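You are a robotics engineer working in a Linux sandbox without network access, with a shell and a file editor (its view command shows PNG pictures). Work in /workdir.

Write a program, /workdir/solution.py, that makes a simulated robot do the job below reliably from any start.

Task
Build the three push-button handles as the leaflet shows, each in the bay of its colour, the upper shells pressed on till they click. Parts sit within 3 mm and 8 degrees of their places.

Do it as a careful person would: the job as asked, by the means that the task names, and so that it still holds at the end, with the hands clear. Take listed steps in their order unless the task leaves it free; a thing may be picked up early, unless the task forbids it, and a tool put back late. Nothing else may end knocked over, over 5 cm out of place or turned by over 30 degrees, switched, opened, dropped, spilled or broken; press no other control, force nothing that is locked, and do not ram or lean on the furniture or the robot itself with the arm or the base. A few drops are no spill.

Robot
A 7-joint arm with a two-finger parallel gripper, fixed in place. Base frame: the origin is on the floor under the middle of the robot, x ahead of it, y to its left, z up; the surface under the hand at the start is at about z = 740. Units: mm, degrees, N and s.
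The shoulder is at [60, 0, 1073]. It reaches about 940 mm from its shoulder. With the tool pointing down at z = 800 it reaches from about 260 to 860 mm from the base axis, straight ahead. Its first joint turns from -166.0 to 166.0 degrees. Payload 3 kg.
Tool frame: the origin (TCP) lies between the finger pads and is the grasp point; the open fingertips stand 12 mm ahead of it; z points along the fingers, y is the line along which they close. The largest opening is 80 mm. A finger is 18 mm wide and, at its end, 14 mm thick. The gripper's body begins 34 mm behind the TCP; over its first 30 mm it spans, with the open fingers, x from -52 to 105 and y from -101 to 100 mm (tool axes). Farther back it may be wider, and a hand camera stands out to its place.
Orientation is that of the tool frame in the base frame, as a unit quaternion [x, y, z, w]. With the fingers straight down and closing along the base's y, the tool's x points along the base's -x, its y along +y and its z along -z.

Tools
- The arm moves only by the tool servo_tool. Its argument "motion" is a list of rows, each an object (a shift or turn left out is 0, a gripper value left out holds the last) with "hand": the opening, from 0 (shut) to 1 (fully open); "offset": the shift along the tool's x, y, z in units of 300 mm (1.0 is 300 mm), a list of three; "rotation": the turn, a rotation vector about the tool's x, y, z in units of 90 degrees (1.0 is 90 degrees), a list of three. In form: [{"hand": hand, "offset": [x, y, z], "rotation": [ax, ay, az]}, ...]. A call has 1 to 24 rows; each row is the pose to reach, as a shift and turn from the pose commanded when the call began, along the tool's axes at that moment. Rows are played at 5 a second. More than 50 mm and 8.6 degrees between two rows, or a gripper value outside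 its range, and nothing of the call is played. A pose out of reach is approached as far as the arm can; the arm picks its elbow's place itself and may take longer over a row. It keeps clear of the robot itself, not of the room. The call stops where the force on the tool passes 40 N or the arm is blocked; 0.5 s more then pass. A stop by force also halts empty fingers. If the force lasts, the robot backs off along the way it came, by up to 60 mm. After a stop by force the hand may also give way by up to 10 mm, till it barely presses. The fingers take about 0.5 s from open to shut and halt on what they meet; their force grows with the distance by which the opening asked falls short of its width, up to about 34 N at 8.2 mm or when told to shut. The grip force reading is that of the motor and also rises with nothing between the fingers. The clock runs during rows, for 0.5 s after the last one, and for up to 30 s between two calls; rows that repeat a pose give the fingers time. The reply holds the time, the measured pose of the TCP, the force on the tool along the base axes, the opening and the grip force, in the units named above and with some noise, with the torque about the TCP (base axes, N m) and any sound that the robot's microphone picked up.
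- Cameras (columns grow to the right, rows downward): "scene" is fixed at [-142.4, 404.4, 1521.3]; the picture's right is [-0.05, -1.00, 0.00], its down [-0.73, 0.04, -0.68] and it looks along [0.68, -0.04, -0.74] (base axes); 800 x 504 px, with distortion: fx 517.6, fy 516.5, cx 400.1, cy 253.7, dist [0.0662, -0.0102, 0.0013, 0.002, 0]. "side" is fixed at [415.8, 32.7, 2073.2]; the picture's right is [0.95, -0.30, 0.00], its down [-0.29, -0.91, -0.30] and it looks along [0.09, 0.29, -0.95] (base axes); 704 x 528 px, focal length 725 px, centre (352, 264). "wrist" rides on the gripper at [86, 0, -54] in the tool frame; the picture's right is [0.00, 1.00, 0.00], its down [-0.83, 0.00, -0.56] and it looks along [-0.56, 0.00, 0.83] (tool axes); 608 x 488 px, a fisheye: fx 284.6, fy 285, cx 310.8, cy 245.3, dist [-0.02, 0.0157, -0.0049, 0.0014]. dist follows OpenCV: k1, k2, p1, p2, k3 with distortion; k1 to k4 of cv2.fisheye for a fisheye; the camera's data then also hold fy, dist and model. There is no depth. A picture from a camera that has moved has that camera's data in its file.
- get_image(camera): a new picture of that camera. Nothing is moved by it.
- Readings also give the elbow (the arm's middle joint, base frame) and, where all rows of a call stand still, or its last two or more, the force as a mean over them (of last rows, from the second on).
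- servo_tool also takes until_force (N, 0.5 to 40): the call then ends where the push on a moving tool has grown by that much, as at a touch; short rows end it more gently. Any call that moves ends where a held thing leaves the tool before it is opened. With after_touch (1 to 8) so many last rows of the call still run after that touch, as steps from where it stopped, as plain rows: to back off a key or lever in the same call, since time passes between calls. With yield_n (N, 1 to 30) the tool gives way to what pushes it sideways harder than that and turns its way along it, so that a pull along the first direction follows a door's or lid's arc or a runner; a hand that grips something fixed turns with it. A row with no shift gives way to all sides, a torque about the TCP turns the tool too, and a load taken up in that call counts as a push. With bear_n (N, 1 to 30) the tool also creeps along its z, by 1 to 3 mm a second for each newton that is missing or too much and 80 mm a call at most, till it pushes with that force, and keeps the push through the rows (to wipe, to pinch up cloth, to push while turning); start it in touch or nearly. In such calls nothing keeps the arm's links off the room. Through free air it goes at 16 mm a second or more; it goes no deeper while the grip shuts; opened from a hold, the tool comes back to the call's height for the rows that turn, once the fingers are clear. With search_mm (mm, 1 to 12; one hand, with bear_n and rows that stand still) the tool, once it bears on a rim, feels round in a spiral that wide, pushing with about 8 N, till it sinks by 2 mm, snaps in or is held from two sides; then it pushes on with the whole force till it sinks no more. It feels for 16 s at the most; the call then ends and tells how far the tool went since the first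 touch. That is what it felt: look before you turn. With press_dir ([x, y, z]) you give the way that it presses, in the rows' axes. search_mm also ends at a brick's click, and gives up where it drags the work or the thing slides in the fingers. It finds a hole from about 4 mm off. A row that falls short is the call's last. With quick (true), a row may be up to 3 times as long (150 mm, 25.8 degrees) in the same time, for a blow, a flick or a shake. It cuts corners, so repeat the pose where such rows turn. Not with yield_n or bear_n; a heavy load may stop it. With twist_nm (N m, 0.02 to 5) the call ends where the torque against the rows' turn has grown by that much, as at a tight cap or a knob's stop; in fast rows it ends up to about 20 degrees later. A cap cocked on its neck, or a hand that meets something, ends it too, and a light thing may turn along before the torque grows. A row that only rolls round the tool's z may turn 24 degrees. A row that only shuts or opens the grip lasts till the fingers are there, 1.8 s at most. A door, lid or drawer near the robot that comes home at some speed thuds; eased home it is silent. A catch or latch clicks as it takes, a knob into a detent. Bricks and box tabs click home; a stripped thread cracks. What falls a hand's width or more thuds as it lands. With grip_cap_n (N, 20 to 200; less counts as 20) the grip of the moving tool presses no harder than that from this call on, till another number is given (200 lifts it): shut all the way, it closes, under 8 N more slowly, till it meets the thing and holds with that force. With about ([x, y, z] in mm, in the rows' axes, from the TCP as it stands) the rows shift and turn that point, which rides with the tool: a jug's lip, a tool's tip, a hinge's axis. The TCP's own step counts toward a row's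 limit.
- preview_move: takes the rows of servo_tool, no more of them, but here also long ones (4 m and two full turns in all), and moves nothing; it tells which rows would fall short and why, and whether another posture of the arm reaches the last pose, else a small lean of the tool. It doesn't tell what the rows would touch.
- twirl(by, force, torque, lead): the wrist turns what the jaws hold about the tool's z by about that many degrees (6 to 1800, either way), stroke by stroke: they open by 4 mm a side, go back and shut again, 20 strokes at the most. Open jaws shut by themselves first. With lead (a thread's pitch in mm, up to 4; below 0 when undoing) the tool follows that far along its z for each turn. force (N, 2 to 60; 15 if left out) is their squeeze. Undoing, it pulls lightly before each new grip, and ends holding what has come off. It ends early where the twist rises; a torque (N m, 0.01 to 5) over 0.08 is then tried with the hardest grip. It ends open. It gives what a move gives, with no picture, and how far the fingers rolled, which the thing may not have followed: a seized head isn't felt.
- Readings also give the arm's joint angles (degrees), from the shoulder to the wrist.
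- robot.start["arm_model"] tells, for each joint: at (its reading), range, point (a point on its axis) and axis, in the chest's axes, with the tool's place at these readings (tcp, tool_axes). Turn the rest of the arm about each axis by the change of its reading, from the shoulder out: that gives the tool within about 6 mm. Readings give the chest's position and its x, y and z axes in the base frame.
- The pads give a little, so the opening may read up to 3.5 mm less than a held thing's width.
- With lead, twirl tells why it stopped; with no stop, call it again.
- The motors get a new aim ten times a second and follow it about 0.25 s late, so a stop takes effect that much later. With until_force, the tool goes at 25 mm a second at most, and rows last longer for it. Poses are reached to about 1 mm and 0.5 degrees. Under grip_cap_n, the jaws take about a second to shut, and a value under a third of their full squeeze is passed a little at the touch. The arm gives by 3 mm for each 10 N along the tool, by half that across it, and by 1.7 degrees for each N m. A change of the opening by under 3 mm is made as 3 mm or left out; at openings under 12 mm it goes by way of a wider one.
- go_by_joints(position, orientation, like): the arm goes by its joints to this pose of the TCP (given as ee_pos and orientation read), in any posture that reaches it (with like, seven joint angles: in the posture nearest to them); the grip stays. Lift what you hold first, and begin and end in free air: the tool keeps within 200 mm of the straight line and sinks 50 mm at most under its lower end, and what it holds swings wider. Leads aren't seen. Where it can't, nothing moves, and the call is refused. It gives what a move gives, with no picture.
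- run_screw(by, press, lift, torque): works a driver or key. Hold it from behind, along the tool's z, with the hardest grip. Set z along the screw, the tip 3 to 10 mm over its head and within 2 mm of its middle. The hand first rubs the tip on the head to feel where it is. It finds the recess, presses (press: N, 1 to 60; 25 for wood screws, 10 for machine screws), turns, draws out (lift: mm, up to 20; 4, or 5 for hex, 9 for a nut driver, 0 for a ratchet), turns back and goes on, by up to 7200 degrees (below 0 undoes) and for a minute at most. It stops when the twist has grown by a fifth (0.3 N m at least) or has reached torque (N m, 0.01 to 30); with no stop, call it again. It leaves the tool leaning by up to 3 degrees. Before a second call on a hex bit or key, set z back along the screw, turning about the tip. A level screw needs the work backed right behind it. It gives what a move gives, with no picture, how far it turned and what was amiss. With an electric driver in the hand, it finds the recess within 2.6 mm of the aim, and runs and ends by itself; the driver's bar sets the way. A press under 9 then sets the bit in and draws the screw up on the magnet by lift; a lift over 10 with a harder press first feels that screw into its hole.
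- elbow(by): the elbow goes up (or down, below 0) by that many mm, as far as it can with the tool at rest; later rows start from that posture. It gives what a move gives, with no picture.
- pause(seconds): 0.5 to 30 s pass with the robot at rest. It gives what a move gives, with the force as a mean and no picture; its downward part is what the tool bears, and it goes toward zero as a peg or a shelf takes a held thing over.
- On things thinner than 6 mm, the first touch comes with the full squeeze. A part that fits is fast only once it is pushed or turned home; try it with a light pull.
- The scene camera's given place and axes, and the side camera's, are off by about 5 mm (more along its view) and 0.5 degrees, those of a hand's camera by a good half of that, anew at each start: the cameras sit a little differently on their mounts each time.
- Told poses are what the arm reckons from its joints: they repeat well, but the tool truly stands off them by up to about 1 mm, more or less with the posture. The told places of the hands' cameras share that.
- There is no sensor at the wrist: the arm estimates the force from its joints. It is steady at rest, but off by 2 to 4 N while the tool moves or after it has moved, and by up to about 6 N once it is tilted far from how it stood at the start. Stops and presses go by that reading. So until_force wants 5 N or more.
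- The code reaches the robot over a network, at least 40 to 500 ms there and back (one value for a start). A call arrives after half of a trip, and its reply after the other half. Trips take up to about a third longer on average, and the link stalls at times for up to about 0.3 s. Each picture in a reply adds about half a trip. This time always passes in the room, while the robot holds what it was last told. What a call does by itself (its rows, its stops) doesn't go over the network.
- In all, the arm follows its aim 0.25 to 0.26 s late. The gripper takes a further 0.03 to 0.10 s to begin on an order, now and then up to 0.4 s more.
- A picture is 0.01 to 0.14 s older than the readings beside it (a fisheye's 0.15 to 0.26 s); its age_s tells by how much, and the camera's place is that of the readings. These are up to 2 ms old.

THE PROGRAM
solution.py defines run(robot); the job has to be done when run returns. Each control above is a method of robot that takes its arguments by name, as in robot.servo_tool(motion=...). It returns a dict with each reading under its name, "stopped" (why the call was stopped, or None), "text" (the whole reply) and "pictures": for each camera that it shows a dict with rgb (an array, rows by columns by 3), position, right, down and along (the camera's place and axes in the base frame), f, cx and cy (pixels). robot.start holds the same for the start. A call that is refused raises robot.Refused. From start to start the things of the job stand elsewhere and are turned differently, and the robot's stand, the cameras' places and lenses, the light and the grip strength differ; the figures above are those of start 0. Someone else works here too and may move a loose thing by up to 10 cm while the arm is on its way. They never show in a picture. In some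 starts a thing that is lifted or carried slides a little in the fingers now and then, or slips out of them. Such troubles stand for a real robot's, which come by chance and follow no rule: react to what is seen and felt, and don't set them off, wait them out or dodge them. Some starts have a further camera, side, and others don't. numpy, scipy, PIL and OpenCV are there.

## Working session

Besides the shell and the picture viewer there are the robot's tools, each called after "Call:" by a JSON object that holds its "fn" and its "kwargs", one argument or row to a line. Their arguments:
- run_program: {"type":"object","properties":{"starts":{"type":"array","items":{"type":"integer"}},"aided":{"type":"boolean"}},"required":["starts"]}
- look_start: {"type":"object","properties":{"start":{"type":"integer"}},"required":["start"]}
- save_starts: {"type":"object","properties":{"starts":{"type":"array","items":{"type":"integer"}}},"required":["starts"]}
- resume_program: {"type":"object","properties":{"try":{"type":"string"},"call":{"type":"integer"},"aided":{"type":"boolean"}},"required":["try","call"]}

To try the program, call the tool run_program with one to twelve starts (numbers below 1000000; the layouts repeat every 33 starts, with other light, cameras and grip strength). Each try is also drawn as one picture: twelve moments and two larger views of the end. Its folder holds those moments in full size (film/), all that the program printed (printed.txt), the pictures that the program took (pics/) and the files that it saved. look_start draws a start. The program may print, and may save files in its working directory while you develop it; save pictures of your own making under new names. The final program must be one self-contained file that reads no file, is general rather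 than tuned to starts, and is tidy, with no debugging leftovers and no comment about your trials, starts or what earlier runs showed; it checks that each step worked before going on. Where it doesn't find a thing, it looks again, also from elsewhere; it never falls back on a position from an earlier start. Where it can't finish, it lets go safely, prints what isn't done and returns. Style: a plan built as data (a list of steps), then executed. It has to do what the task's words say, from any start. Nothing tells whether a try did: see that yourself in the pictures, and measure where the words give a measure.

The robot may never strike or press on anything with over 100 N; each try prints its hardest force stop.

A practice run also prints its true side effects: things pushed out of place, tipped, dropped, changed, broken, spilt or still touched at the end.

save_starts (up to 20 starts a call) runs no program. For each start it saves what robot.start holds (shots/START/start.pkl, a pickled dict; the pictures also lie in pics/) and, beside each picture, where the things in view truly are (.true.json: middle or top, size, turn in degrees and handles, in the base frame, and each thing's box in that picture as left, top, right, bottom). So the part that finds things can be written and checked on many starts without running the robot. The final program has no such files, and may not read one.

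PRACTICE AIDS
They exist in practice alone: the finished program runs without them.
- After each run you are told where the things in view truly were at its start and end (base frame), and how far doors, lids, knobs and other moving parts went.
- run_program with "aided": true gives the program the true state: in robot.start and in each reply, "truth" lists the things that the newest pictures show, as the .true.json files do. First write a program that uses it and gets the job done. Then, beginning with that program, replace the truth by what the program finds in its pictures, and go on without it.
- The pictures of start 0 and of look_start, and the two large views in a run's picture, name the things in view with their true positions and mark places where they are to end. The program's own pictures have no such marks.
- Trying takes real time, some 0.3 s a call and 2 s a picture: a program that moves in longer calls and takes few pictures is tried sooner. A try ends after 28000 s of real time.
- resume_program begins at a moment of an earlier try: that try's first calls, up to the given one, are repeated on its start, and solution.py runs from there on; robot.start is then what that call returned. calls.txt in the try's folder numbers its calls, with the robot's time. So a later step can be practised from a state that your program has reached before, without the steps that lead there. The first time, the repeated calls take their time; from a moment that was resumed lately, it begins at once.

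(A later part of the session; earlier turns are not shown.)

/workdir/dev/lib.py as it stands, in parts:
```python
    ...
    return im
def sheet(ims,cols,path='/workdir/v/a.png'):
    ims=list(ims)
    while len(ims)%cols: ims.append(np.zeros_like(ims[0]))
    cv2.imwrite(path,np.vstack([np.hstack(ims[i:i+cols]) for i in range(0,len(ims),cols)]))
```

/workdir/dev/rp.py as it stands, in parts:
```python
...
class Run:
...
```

```bash
cd /workdir; cat dev/trace.py; grep -n -i "slip\|stuck\|take\|lay" runs/018_start21/trace.txt | head -70; cat runs/018_start21/printed.txt | tail -20
```

```text
# ---- development tracing
import pickle, time as _time, traceback
_LOG=[]; _f=open('trace.txt','w'); _N=[0]; _ROBOT=[None]
np.set_printoptions(precision=2,suppress=True,linewidth=200)
def _say(*a): print('[%d]'%_N[0],*a,file=_f,flush=True)
def _p(T,J=None):
    if J is not None: T=inv(J)@T
    return '%s yaw %.1f tilt %.1f'%(T[:3,3],heading(T[:3,0]),np.degrees(np.arccos(np.clip(T[2,2],-1,1))))
class _Spy:
    def __init__(s,r): s.r=r; s.start=r.start; s.Refused=r.Refused
    def __getattr__(s,name):
        def call(**k):
            try: out=getattr(s.r,name)(**k)
            except s.Refused as e:
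                _say('REFUSED',name,e); _LOG.append((name,k,str(e))); raise
            _N[0]+=1
            lite={q:v for q,v in out.items() if q!='pictures'}
            if out.get('pictures'):
                lite['pictures']={c:{q:v for q,v in p.items() if q!='rgb'} for c,p in out['pictures'].items()}
                for c,p in out['pictures'].items(): p['call']=_N[0]
            _LOG.append((name,k,lite))
            odd=[l[:60] for l in out.get('text','').split('\n') if l and l.split(':')[0] not in ('time_s','ee_pos','orientation','wrist_force','mean force','moment','finger_gap','gripper_force','joint angles','elbow','chest position','chest axes','stopped','stops so far') and not l.startswith(('joints allow','stopped','truth','hardest'))]
            if name!='get_image' and (out.get('stopped') or odd): _say('   ',name,'stop:',str(out.get('stopped')).split(';')[0].replace('the force on the tool changed by as much as was asked','touch')[:70],odd,'z %.1f'%(out['ee_pos'][2]-(_B[0].scout.jig[2,3] if _B[0].scout.jig is not None else 0)),'F',out['wrist_force'],'gap',out['finger_gap'])
            return out
        return call
_vi=View.__init__
def _view_init(s,picture,*a,**k): _vi(s,picture,*a,**k); s.call=picture.get('call',0)
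View.__init__=_view_init
_EV=[]
def _wrap(owner,name,show,before=None):
    old=owner[name] if isinstance(owner,dict) else getattr(owner,name)
    def new(*a,**k):
        t=_time.process_time(); pre=before(*a,**k) if before else None
        out=old(*a,**k); text=show(out,pre,*a,**k)
        if text is not None: _say(name,text,'(%.1fs)'%(_time.process_time()-t))
        return out
    if isinstance(owner,dict): owner[name]=new
    else: setattr(owner,name,new)
_B=[None]
def _state():
    sc=_B[0].scout
    return dict(leaflet=sc.leaflet,jig=sc.jig,mount=_B[0].arm.mount,cast=_B[0].arm.cast,boards=[(BOARDS.index(b),T) for b,T in sc.boards],parts=[(p.kind.name,p.colour,p.pose,p.bay) for p in sc.parts])
def _ev(kind,**k): _EV.append(dict(_state(),event=kind,call=_N[0],**k))
def _s_ident(o,pre,kinds,colour,evidence,point,levels,radius,seeds=(),*a,**k):
    _ev('identify',kinds=[q.name for q in kinds],colour=colour,views=[e.view.call for e in evidence],point=point,levels=levels,radius=radius,seeds=seeds,found=(o.kind.name,o.pose))
    return '%s %s %s mid %s r %.0f e %.2f/%.2f p %.2f b %.0f %s views %s'%('CLEAR' if o.clear else 'fair' if o.fair else 'POOR',colour,o.kind.name,apply(o.pose,o.kind.shape.middle).round(1),o.rating,o.edges,o.latest,o.paint,o.brass,_p(o.pose).split(']')[1],[e.view.call for e in evidence])
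_wrap(globals(),'identify',_s_ident)
def _s_grasp(g,pre,arm,relief,part,seat):
    _ev('grasp',part=(part.kind.name,part.colour,part.pose),seat=seat,at=arm.at)
    return None if 0 else 'NONE' if g is None else '%s direct %s firm %s w %.0f open %.0f lean %.0f roll %.0f yaw %.0f tip %s'%(part.kind.name,g.direct,g.firm,g.width,g.opening,lean(g.tool),np.degrees(np.arcsin(g.tool[2,1])),heading(g.tool[:3,0]),apply(g.hold,(0,0,TIP)))
_wrap(globals(),'choose_grasp',_s_grasp)
_wrap(Scout,'register',lambda o,pre,s,v,held=():'%s yaw %.2f'%(apply(inv(s.jig)@o@s.jig,(0,0,0)),heading(o[:3,0])) if held else None)
_wrap(Builder,'sink',lambda o,pre,s,goal,stages:'%s %s off %s calls %d'%(s.part.kind.name,o,s.scout.jig[:3,:3].T@(s.arm.at-goal)[:3,3],_N[0]-pre),lambda *a:_N[0])
def _s_measure(o,pre,s,part,views,*a,**k):
    bay=part.bay; o=max(o,key=lambda f:f[1])
    _ev('measure',part=(part.kind.name,part.colour,pre),bay=bay,views=[v.call for v in views],found=o)
    return '%s %s off %s agree %s'%(part.kind.name,bay,_p(o[0],s.jig@shift(0,BAY_Y[bay],0)@part.kind.seat),np.array(o[1:]))
_wrap(Scout,'measure',_s_measure,lambda s,part,*a,**k:part.pose)
def _s_hold(o,pre,s,view,*a,**k):
    _ev('hold',part=s.part.kind.name,before=pre,after=s.hold,views=[view.call])
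    D=inv(s.hold)@pre
    return '%s %s moved %s rot %s agree %.2f gap %.1f'%(s.part.kind.name,o,apply(inv(s.hold),s.part.kind.shape.middle)-apply(inv(pre),s.part.kind.shape.middle),np.degrees(rotvec(D)),agreement([view.within(view.tool)],s.part.kind.shape,inv(s.hold)),s.arm.gap)
_wrap(Builder,'see_hold',_s_hold,lambda s,*a,**k:s.hold)
_wrap(Builder,'slide',lambda o,pre,s,part,tool,move,behind:'%s behind %s lean %.0f by %s went %s'%(part.kind.name,behind,lean(tool),move,part.middle-pre),lambda s,part,*a:part.middle)
_wrap(Builder,'take',lambda o,pre,s,part,g:'gap %.1f'%s.arm.gap)
_wrap(Builder,'let_go',lambda o,pre,s:'%s at %s F %s'%(o.kind.name,_p(o.pose,s.scout.jig),s.arm.reading['wrist_force']))
_wrap(Scout,'lose',lambda o,pre,s,part,point:'%s at %s'%(part.kind.name,point))
_wrap(Scout,'feel_height',lambda o,pre,s:'%.2f'%(s.jig[2,3]-pre),lambda s:s.jig[2,3])
_wrap(Scout,'find_jig',lambda o,pre,s:_p(s.jig))
_wrap(Scout,'search',lambda o,pre,s,*a,**k:'known %d missing %s'%(len(s.parts),[(c,q.name) for c in COLOURS+(None,) for q in s.missing(c)]))
_bi=Builder.__init__
def _binit(s,r): _bi(s,r); _B[0]=s
Builder.__init__=_binit
def _step(name,action):
    def go(*a):
        _say('=====',name,'t=%.0f'%_B[0].arm.reading['time_s'])
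        try: return action(*a)
        except Stuck as e:
            _say('STUCK',e); _N.append(1)
            if len(_N)>16: raise RuntimeError('too many')
            raise
    return go
PLAN=[(n,_step(n,a),g) for n,a,g in PLAN]
_run=run
def run(robot):
    try: _run(_Spy(robot))
    except Exception: _say(traceback.format_exc()); raise
    finally:
        _say('end t=%.0f cpu %.0f'%(_B[0].arm.reading['time_s'],_time.process_time()))
        pickle.dump(({k:v for k,v in robot.start.items() if k!='pictures'},_LOG,_EV),open('trace.pkl','wb'))
43:[120] STUCK the part slipped out of the fingers
53:[146] STUCK the part slipped out of the fingers
93:[262] STUCK the part slipped out of the fingers
98:[274] take gap 33.1 (0.1s)
103:[291] take gap 10.7 (0.1s)
109:[308] take gap 12.8 (0.1s)
116:[325] take gap 33.1 (0.1s)
122:[341] STUCK the part slipped out of the fingers
127:[353] take gap 33.1 (0.1s)
137:[380] take gap 33.1 (0.1s)
148:[409] take gap 32.8 (0.1s)
154:[426] take gap 33.1 (0.1s)
165:[453] take gap 10.7 (0.1s)
175:[478] take gap 10.7 (0.1s)
186:[503] take gap 11.0 (0.1s)
193:[520] STUCK the part slipped out of the fingers
198:[532] take gap 10.7 (0.1s)
208:[557] take gap 15.1 (0.1s)
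221:[585] take gap 15.1 (0.1s)
233:[613] take gap 15.1 (0.1s)
245:[640] take gap 12.5 (0.1s)
256:[667] take gap 12.5 (0.1s)
267:[692] take gap 12.8 (0.1s)
288:[743] take gap 32.8 (0.1s)
301:[775] take gap 32.8 (0.1s)
313:[810] take gap 32.8 (0.1s)
326:[850] ===== take the hand away t=1413
clear the jig: the part slipped out of the fingers
clear the jig: the part slipped out of the fingers
clear the jig: the part slipped out of the fingers
fit the lower in the red bay: the part slipped out of the fingers
fit the socket in the teal bay: the part slipped out of the fingers
the red handle is done
the yellow handle is done
the teal handle is done
```

```bash
cd /workdir; cat dev/rp.py; ls runs/018_start21 | head -20; grep -rhoi "heard[^,]*" runs/01[789]*/calls.txt | sort | uniq -c | sort -rn | head
```

```text
from lib import *
class Run:
    def __init__(s,name):
        s.dir=sorted(glob.glob(f'/workdir/runs/{name}'))[-1] if '_' in str(name) else sorted(glob.glob(f'/workdir/runs/*_start{name}'))[-1]
        s.start,log,s.ev=pickle.load(open(s.dir+'/trace.pkl','rb')); s.log=[None]+[l for l in log if not isinstance(l[2],str)]
        s.pics=sorted(glob.glob(s.dir+'/pics/*_wrist.png'),key=lambda f:int(f.split('/')[-1].split('_')[0]))[1:]
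        s.calls=[i for i,l in enumerate(s.log) if l and l[0]=='get_image' and l[1]['camera']=='wrist']
        s.start['pictures']={'wrist':loadpic(s.dir+'/pics/000_wrist.png')}
        class R: start=s.start
        s.arm=Arm(R)
        s.number=int(s.dir.split('start')[1])
    def view(s,call,e):
        p=dict(s.log[call][2]['pictures']['wrist']); p['rgb']=cv2.imread(s.pics[s.calls.index(call)])[:,:,::-1].copy()
        a=s.arm; a.mount=e['mount']; a.cast=e['cast']; a.reading=s.log[call-1][2]; v=View(p,a); v.call=call; return v
    def events(s,kind,call=None): return [e for e in s.ev if e['event']==kind and (call is None or e['call']==call)]
    def scout(s,e):
        class R: start=s.start
        arm=Arm(R); arm.mount=e['mount']; arm.cast=e['cast']; arm.reading=[l[2] for l in s.log[1:e['call']+1] if 'ee_pos' in l[2]][-1]
        sc=Scout(arm); sc.boards=[(BOARDS[k],T) for k,T in e['boards']]; sc.leaflet=e.get('leaflet',e['jig']@shift(197,0,-8)); sc.set_jig(e['jig'])
        for k,c,T,b in e['parts']:
            p=Part(KINDS[k],c,T); p.bay=b; sc.parts.append(p)
        return sc
def nearest(sc,name,T): return min((p for p in sc.parts if p.kind.name==name),key=lambda p:np.linalg.norm(p.pose[:3,3]-T[:3,3]))
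calls.txt
film
film.png
pics
printed.txt
solution.py
trace.pkl
trace.txt
```

```bash
cd /workdir; sed -n 28,100p runs/018_start21/trace.txt | cut -c1-220; grep -h -o "heard[^]]*" runs/01[789]*/trace.txt | sort | uniq -c | sort -rn | head
```

```text
[81] identify CLEAR None catch mid [ 426.9 -240.1  750.4] r 656 e 0.57/0.55 p 0.92 b 69  yaw -134.2 tilt 0.0 views [78, 81] (1.3s)
[87] identify fair None button mid [ 610.6 -182.2  749.8] r 137 e 0.60/0.50 p 0.07 b 0  yaw -104.4 tilt 0.0 views [84, 87] (1.4s)
[87] search known 15 missing [] (88.1s)
[87] ===== feel the height of the jig t=159
[93]     servo_tool stop: stopped in row 9: touch [] z 12.2 F [0.0, -0.4, 1.1] gap 0.0
[94] feel_height 0.28 (0.4s)
[94] ===== clear the jig t=172
[94] choose_grasp upper direct False firm True w 34 open 44 lean 0 roll -0 yaw 127 tip [-6.    0.   -0.25] (0.3s)
[101] identify CLEAR yellow upper mid [589.4  24.8 756.6] r 1873 e 0.62/0.56 p 0.76 b 0  yaw 126.7 tilt 0.0 views [97, 101] (1.6s)
[101] choose_grasp upper direct False firm True w 34 open 44 lean 0 roll -0 yaw 127 tip [-0.    0.   -0.25] (0.3s)
[106]     servo_tool stop: stopped in row 3: the held thing left the tool [] z 51.0 F [-1.1, -0.4, 1.1] gap 0.0
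[106] let_go upper at [-51.7   98.56  38.12] yaw 126.9 tilt 0.3 F [-1.1, -0.4, 1.1] (0.0s)
[120] identify CLEAR yellow upper mid [589.1  25.3 757. ] r 2237 e 0.67/0.67 p 0.79 b 0  yaw 127.1 tilt 0.0 views [111, 114, 120, 117] (1.2s)
[120] search known 15 missing [] (1.5s)
[120] lose upper at [588.7  24.1 750. ] (2.2s)
[120] STUCK the part slipped out of the fingers
[120] ===== clear the jig t=208
[120] choose_grasp upper direct False firm True w 34 open 44 lean 0 roll 0 yaw 127 tip [-0.    0.   -0.25] (0.3s)
[127] identify CLEAR yellow upper mid [589.2  24.8 757.6] r 1780 e 0.74/0.66 p 0.76 b 0  yaw 127.1 tilt 2.9 views [123, 127] (0.7s)
[127] choose_grasp upper direct False firm True w 34 open 44 lean 3 roll 1 yaw 127 tip [-0.    0.   -0.25] (0.4s)
[132]     servo_tool stop: stopped in row 4: the held thing left the tool [] z 51.5 F [0.8, -0.3, -0.1] gap 0.0
[132] let_go upper at [-51.93  99.6   39.12] yaw 127.0 tilt 2.8 F [0.8, -0.3, -0.1] (0.0s)
[146] identify CLEAR yellow upper mid [589.3  25.1 761.2] r 2237 e 0.74/0.69 p 0.82 b 0  yaw 127.2 tilt 7.8 views [140, 137, 146, 143] (1.2s)
[146] search known 15 missing [] (1.5s)
[146] lose upper at [588.8  24.4 750. ] (2.2s)
[146] STUCK the part slipped out of the fingers
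[200] identify CLEAR red lower mid [515.2  62.9 750.8] r 3385 e 0.60/0.56 p 0.98 b 0  yaw -140.4 tilt 9.4 views [173, 170, 152, 176] (5.8s)
[200] identify CLEAR red upper mid [777.5  18.9 749.1] r 2216 e 0.77/0.73 p 0.96 b 0  yaw -159.1 tilt 0.0 views [194, 182, 179, 200] (0.9s)
[200] identify CLEAR yellow lower mid [596.2 195.  755.8] r 2714 e 0.63/0.40 p 0.94 b 0  yaw 0.1 tilt 0.0 views [176, 173, 149, 152] (2.6s)
[200] identify CLEAR yellow upper mid [589.3  25.  761.3] r 1388 e 0.73/0.52 p 0.66 b 0  yaw 127.3 tilt 7.4 views [173, 170, 176, 167] (0.8s)
[200] identify CLEAR teal upper mid [713.1 104.  757.2] r 2504 e 0.71/0.56 p 0.86 b 0  yaw 25.1 tilt 0.0 views [182, 194, 179, 173] (1.3s)
[200] identify CLEAR teal lower mid [699.3 238.5 750.3] r 2052 e 0.60/0.57 p 0.76 b 0  yaw -6.6 tilt 28.7 views [179, 182, 176, 173] (6.2s)
[200] identify fair None catch mid [ 426.9 -240.   750. ] r 513 e 0.47/0.44 p 0.88 b 109  yaw -134.2 tilt 0.0 views [158, 161, 155] (1.3s)
[200] identify CLEAR None catch mid [767.8 -41.1 750.1] r 836 e 0.53/0.50 p 0.92 b 303  yaw 51.6 tilt 0.0 views [194, 200, 182, 185] (2.0s)
[200] identify CLEAR None socket mid [525.6 -74.6 747. ] r 745 e 0.57/0.54 p 0.60 b 0  yaw -159.2 tilt 5.9 views [170, 173, 167, 155] (1.1s)
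[200] identify CLEAR None socket mid [ 544.1 -421.4  746.8] r 464 e 0.54/0.47 p 0.46 b 0  yaw 41.1 tilt 8.2 views [164, 161, 167, 158] (1.9s)
[200] identify fair None button mid [ 797.1 -171.2  749.8] r 150 e 0.46/0.34 p 0.41 b 0  yaw 161.9 tilt 0.0 views [188, 185, 191, 182] (1.9s)
[200] identify CLEAR None catch mid [ 568.7 -369.5  758.8] r 621 e 0.54/0.51 p 0.89 b -16  yaw 140.1 tilt 0.0 views [164, 167, 161, 158] (2.9s)
[200] identify CLEAR None button mid [745.6 -96.  750.1] r 293 e 0.53/0.50 p 0.58 b 0  yaw 175.9 tilt 15.1 views [197, 200, 182, 188] (2.2s)
[200] identify fair None button mid [ 610.5 -181.9  749.8] r 209 e 0.46/0.45 p 0.53 b 0  yaw 44.1 tilt 0.0 views [167, 170, 164, 200] (2.2s)
[200] identify fair None socket mid [654.2 -73.4 755. ] r 380 e 0.47/0.34 p 0.23 b 0  yaw -80.2 tilt 5.9 views [197, 194, 200, 170] (2.7s)
[200] identify POOR None socket mid [ 928.4 -464.1  759. ] r -11 e 0.07/0.07 p -0.18 b 0  yaw -41.0 tilt 45.2 views [188] (0.3s)
[200] identify POOR None socket mid [ 887.6 -465.1  753.3] r -42 e 0.14/0.19 p -0.28 b 0  yaw 132.5 tilt 26.9 views [188, 164] (0.7s)
[200] identify POOR None button mid [ 764.1 -369.9  751.6] r -180 e 0.21/0.15 p -0.55 b 0  yaw 0.8 tilt 48.6 views [191, 188, 164, 167] (1.3s)
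[200] identify fair None socket mid [654.2 -73.5 755. ] r 379 e 0.47/0.35 p 0.23 b 0  yaw -80.3 tilt 5.9 views [197, 200, 194, 170] (4.3s)
[200] identify POOR None button mid [ 616.5 -387.7  759.4] r -270 e 0.12/0.16 p -0.78 b 0  yaw -110.2 tilt 107.0 views [164, 167, 191, 161] (2.4s)
[200] identify POOR None button mid [ 593.9 -254.3  756.9] r -297 e 0.13/0.21 p -0.78 b 0  yaw -32.1 tilt 47.0 views [167, 164, 170, 155] (1.8s)
[200] identify POOR None button mid [595.2  39.5 759.3] r -20 e 0.08/0.00 p -1.12 b 0  yaw 94.3 tilt 107.0 views [173, 170, 176, 194] (1.6s)
[200] identify POOR None button mid [ 466.3 -255.9  745.3] r -155 e 0.14/0.05 p -0.44 b 0  yaw -139.5 tilt 107.0 views [158, 161, 155] (1.5s)
[200] identify POOR None button mid [ 592.8 -305.9  757.9] r -291 e 0.15/0.15 p -0.78 b 0  yaw 83.3 tilt 107.0 views [164, 167, 170, 155] (1.9s)
[206] identify CLEAR None catch mid [ 427.  -240.1  750.7] r 673 e 0.59/0.57 p 0.92 b 68  yaw -134.3 tilt 0.0 views [203, 206] (1.3s)
[212] identify fair None button mid [ 610.5 -182.2  750.1] r 135 e 0.60/0.51 p 0.06 b 0  yaw 146.1 tilt 0.0 views [209, 212] (1.3s)
[220] identify CLEAR None button mid [ 797.3 -170.9  750.2] r 364 e 0.57/0.56 p 0.77 b 0  yaw 2.8 tilt 0.0 views [215, 220] (1.2s)
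[228] identify CLEAR None socket mid [654.4 -73.7 755.1] r 252 e 0.50/0.46 p 0.21 b 0  yaw -80.4 tilt 5.9 views [223, 228] (2.3s)
[236] identify CLEAR None socket mid [654.  -73.7 755. ] r 279 e 0.53/0.49 p 0.21 b 0  yaw -80.1 tilt 5.9 views [231, 236] (2.4s)
[236] search known 15 missing [] (77.0s)
[236] ===== clear the jig t=407
[236] choose_grasp upper direct False firm True w 34 open 44 lean 7 roll -3 yaw -53 tip [ 0.    0.   -1.25] (0.6s)
[243] identify CLEAR yellow upper mid [589.2  24.8 762.2] r 1669 e 0.74/0.58 p 0.71 b 0  yaw 127.3 tilt 9.3 views [239, 243] (0.7s)
[243] choose_grasp upper direct False firm True w 34 open 44 lean 9 roll -6 yaw -53 tip [ 0.    0.   -1.25] (0.7s)
[248]     servo_tool stop: stopped in row 4: the held thing left the tool [] z 54.6 F [-0.5, 0.1, 0.3] gap 0.0
[248] let_go upper at [-51.51  99.4   43.59] yaw 127.4 tilt 9.3 F [-0.5, 0.1, 0.3] (0.0s)
[262] identify CLEAR yellow upper mid [564.9   3.8 761.3] r 1362 e 0.69/0.70 p 0.76 b 0  yaw 179.1 tilt 23.1 views [253, 256] (1.0s)
[262] search known 15 missing [] (1.4s)
[262] lose upper at [588.7  23.3 750. ] (2.1s)
[262] STUCK the part slipped out of the fingers
[262] ===== clear the jig t=448
[262] choose_grasp upper direct False firm True w 34 open 44 lean 23 roll 23 yaw 179 tip [-0.    0.    0.75] (0.2s)
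[269] identify CLEAR yellow upper mid [564.7   4.1 762.6] r 1752 e 0.82/0.79 p 0.70 b 0  yaw 179.5 tilt 22.9 views [265, 269] (0.5s)
[269] choose_grasp upper direct False firm True w 34 open 44 lean 23 roll 23 yaw 180 tip [-0.    0.   -0.25] (0.2s)
[274] take gap 33.1 (0.1s)
[278] let_go upper at [-200.17 -285.22   -5.61] yaw -179.9 tilt 0.3 F [-0.1, 0.4, 0.2] (0.0s)
[279] choose_grasp socket direct False firm True w 12 open 22 lean 4 roll -0 yaw 100 tip [ 1.57  0.   -3.48] (0.3s)
     84 heard: snap'
      2 heard: thud'
```

```bash
cd /workdir/dev; export OMP_NUM_THREADS=1; cat > t60.py <<'E'
from rp import *
r=Run('018_start21')
for a,b in ((102,107),(128,133),(244,249)):
    for i in range(a,b):
        n,k,o=r.log[i]
        print(i,n,len(k.get('motion',[])),o.get('ee_pos'),o.get('wrist_force'),o.get('moment'),o.get('finger_gap'),o.get('gripper_force'),o.get('stopped'))
    print()
print(r.log[106][2]['text'][:900])
ims=[cv2.imread(r.pics[r.calls.index(c)]) for c in (101,127,243,269)]
cv2.imwrite('/workdir/v/a.png',np.vstack([np.hstack(ims[:2]),np.hstack(ims[2:])]))
E
python3 t60.py
```

```text
102 servo_tool 1 [589.5, 24.9, 789.0] [0.9, 0.1, -0.3] [-0.16, -0.02, -0.03] 43.8 0.1 None
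103 servo_tool 3 [589.6, 24.6, 774.8] [-0.9, -1.2, 0.5] [0.09, -0.04, 0.01] 43.8 0.1 None
104 servo_tool 4 [589.0, 24.6, 762.8] [-1.3, -1.8, 2.6] [-0.05, -0.21, 0.16] 43.8 0.1 None
105 servo_tool 4 [589.4, 25.0, 763.5] [-1.7, -1.5, 5.1] [-0.14, 0.08, 0.13] 33.1 42.3 None
106 servo_tool 3 [588.7, 24.1, 799.5] [-1.1, -0.4, 1.1] [-0.14, -0.11, -0.05] 0.0 31.5 stopped in row 3: the held thing left the tool; the commanded pose is now the measured one

128 servo_tool 1 [588.5, 24.7, 790.2] [-1.0, -0.3, -0.4] [-0.19, -0.2, -0.07] 44.1 0.1 None
129 servo_tool 3 [588.9, 24.5, 775.0] [0.7, 0.3, 0.1] [-0.14, -0.03, -0.17] 44.1 0.0 None
130 servo_tool 4 [589.1, 24.1, 763.5] [-0.5, -0.2, 2.0] [-0.03, -0.13, -0.33] 44.1 0.1 None
131 servo_tool 4 [589.2, 24.4, 764.0] [0.4, -0.3, 2.0] [-0.02, 0.13, -0.21] 32.8 43.5 None
132 servo_tool 4 [588.8, 24.4, 800.0] [0.8, -0.3, -0.1] [-0.1, 0.04, 0.09] 0.0 30.2 stopped in row 4: the held thing left the tool; the commanded pose is now the measured one

244 servo_tool 1 [587.1, 22.8, 793.4] [-0.1, 1.6, -0.4] [-0.41, -0.03, -0.35] 44.1 0.0 None
245 servo_tool 3 [588.4, 23.5, 778.6] [-0.7, 0.5, 0.4] [-0.08, 0.02, 0.17] 44.1 0.0 None
246 servo_tool 4 [589.3, 24.4, 767.1] [0.7, -0.1, 1.6] [-0.06, 0.15, 0.03] 44.1 0.1 None
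247 servo_tool 4 [589.2, 24.5, 767.3] [1.2, 0.6, 2.0] [-0.19, 0.28, -0.02] 33.1 43.2 None
248 servo_tool 4 [588.7, 23.3, 803.1] [-0.5, 0.1, 0.3] [-0.08, 0.14, -0.06] 0.0 30.9 stopped in row 4: the held thing left the tool; the commanded pose is now the measured one

time_s: 191.1
ee_pos: [588.7, 24.1, 799.5]
orientation: [0.449, 0.894, -0.001, 0.002]
wrist_force: [-1.1, -0.4, 1.1]
moment: [-0.14, -0.11, -0.05]
finger_gap: 0.0
gripper_force: 31.5
joint angles: [2.1, 25.3, 0.4, 130.7, -0.9, 23.8, 56.7]
elbow: [268.9, 7.9, 1323.0]
joints allow a turn about the tool's z of: [100.0, -310.0]
chest position: [-0.1, 0.1, 1073.1]
chest axes: [[1.0, 0.0, 0.0], [0.0, 1.0, 0.0], [0.0, 0.0, 1.0]]
stopped in row 3: the held thing left the tool; the commanded pose is now the measured one
```

View /workdir/v/a.png

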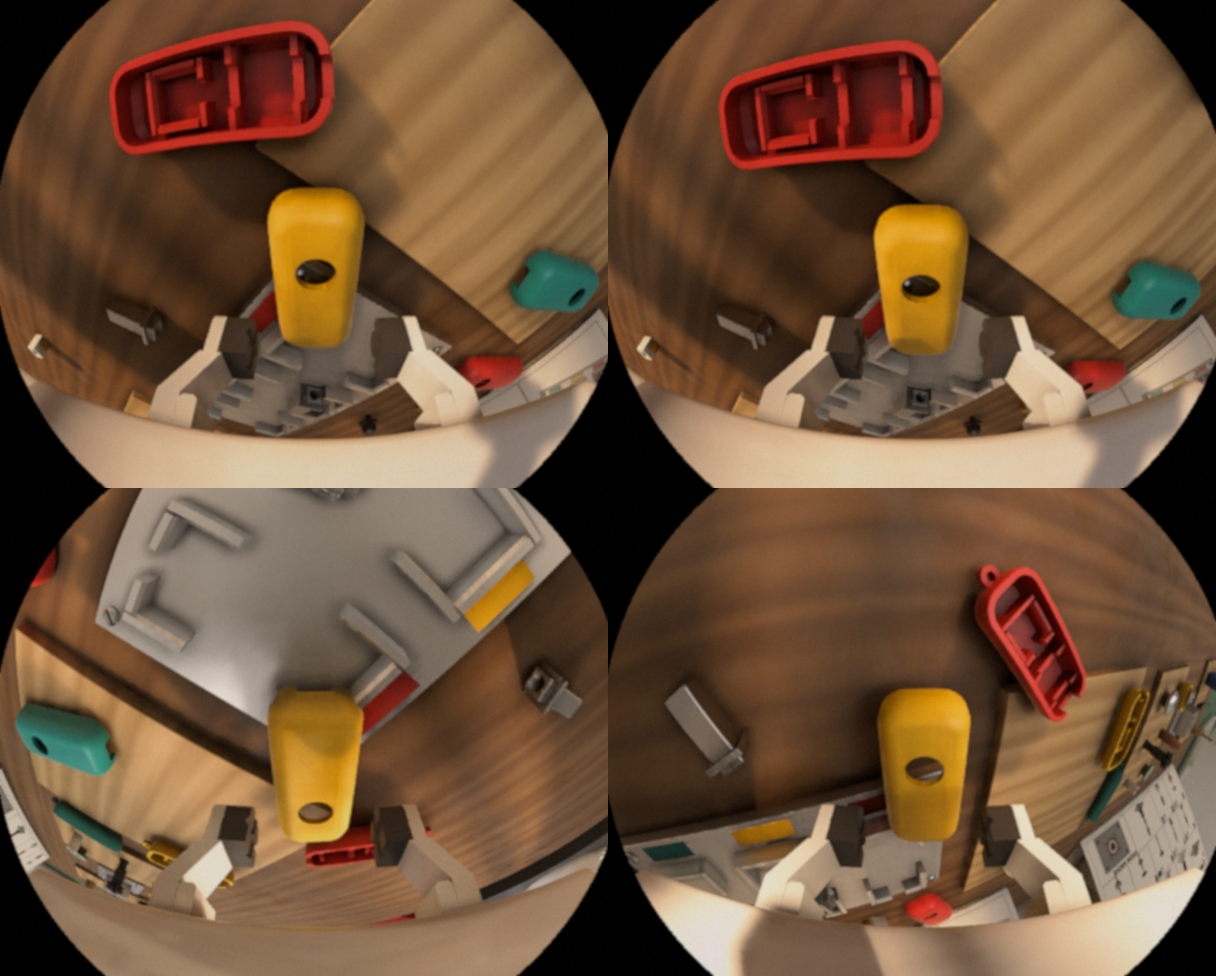

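```bash
cd /workdir; cp -r src src_020; cat /tmp/ed1.py; awk 'length>120{print FILENAME":"FNR": "length}' src/*.py; python3 -c "import pyflakes" ; python3 -c "import pycodestyle"; 
python3 - <<'E'
import ast,re,collections
src=open('solution.py').read(); t=ast.parse(src)
names=collections.Counter(re.findall(r'[A-Za-z_]\w*',src))
for n in ast.walk(t):
    if isinstance(n,(ast.FunctionDef,ast.ClassDef)) and names[n.name]<2: print('unused def',n.name)
    if isinstance(n,ast.Name) and isinstance(n.ctx,ast.Store) and names[n.id]<2: print('unused var',n.id,n.lineno)
    if isinstance(n,ast.Attribute) and isinstance(n.ctx,ast.Store):
        if not any(isinstance(m,ast.Attribute) and isinstance(m.ctx,ast.Load) and m.attr==n.attr for m in ast.walk(t)): print('unused attr',n.attr,n.lineno)
    if isinstance(n,(ast.Import,ast.ImportFrom)):
        for a in n.names:
            if names[a.asname or a.name]<2: print('unused import',a.name)
for f in ast.walk(t):
    if isinstance(f,ast.FunctionDef):
        loads={n.id for n in ast.walk(f) if isinstance(n,ast.Name) and isinstance(n.ctx,ast.Load)}
        for n in ast.walk(f):
            if isinstance(n,ast.Name) and isinstance(n.ctx,ast.Store) and n.id not in loads and n.id!='_': print('unused local',f.name,n.id,n.lineno)
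        for a in f.args.args:
            if a.arg not in loads and a.arg!='self': print('unused arg',f.name,a.arg)
E
```

```text
import re
def sub(f,a,b,n=1):
    s=open('src/'+f).read(); assert s.count(a)>=1,(f,a); assert n!=1 or s.count(a)==1,(f,a,s.count(a)); open('src/'+f,'w').write(s.replace(a,b))
def between(f,a,b,new):
    s=open('src/'+f).read(); i=s.index(a); j=s.index(b,i) if b else len(s); open('src/'+f,'w').write(s[:i]+new+s[j:])
src/d_models.py:53: 123
src/d_models.py:85: 124
src/i_arm.py:117: 126
src/j_find.py:72: 122
src/j_find.py:176: 121
src/j_find.py:256: 121
src/j_find.py:259: 121
src/j_find.py:369: 128
src/j_find.py:419: 122
src/k_grip.py:45: 121
src/k_grip.py:117: 125
src/k_grip.py:148: 121
src/k_grip.py:191: 121
src/k_grip.py:214: 121
src/l_scout.py:12: 121
src/l_scout.py:56: 121
src/l_scout.py:128: 124
src/l_scout.py:182: 123
src/l_scout.py:242: 127
src/l_scout.py:290: 121
src/m_job.py:54: 122
src/m_job.py:125: 126
unused import ndimage
unused def run
unused def on_level
unused attr edge 323
unused attr outline 519
unused attr level 1231
unused attr brass 1235Traceback (most recent call last):
  File "<string>", line 1, in <module>
    import pyflakes
ModuleNotFoundError: No module named 'pyflakes'
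Traceback (most recent call last):
  File "<string>", line 1, in <module>
    import pycodestyle
ModuleNotFoundError: No module named 'pycodestyle'
```

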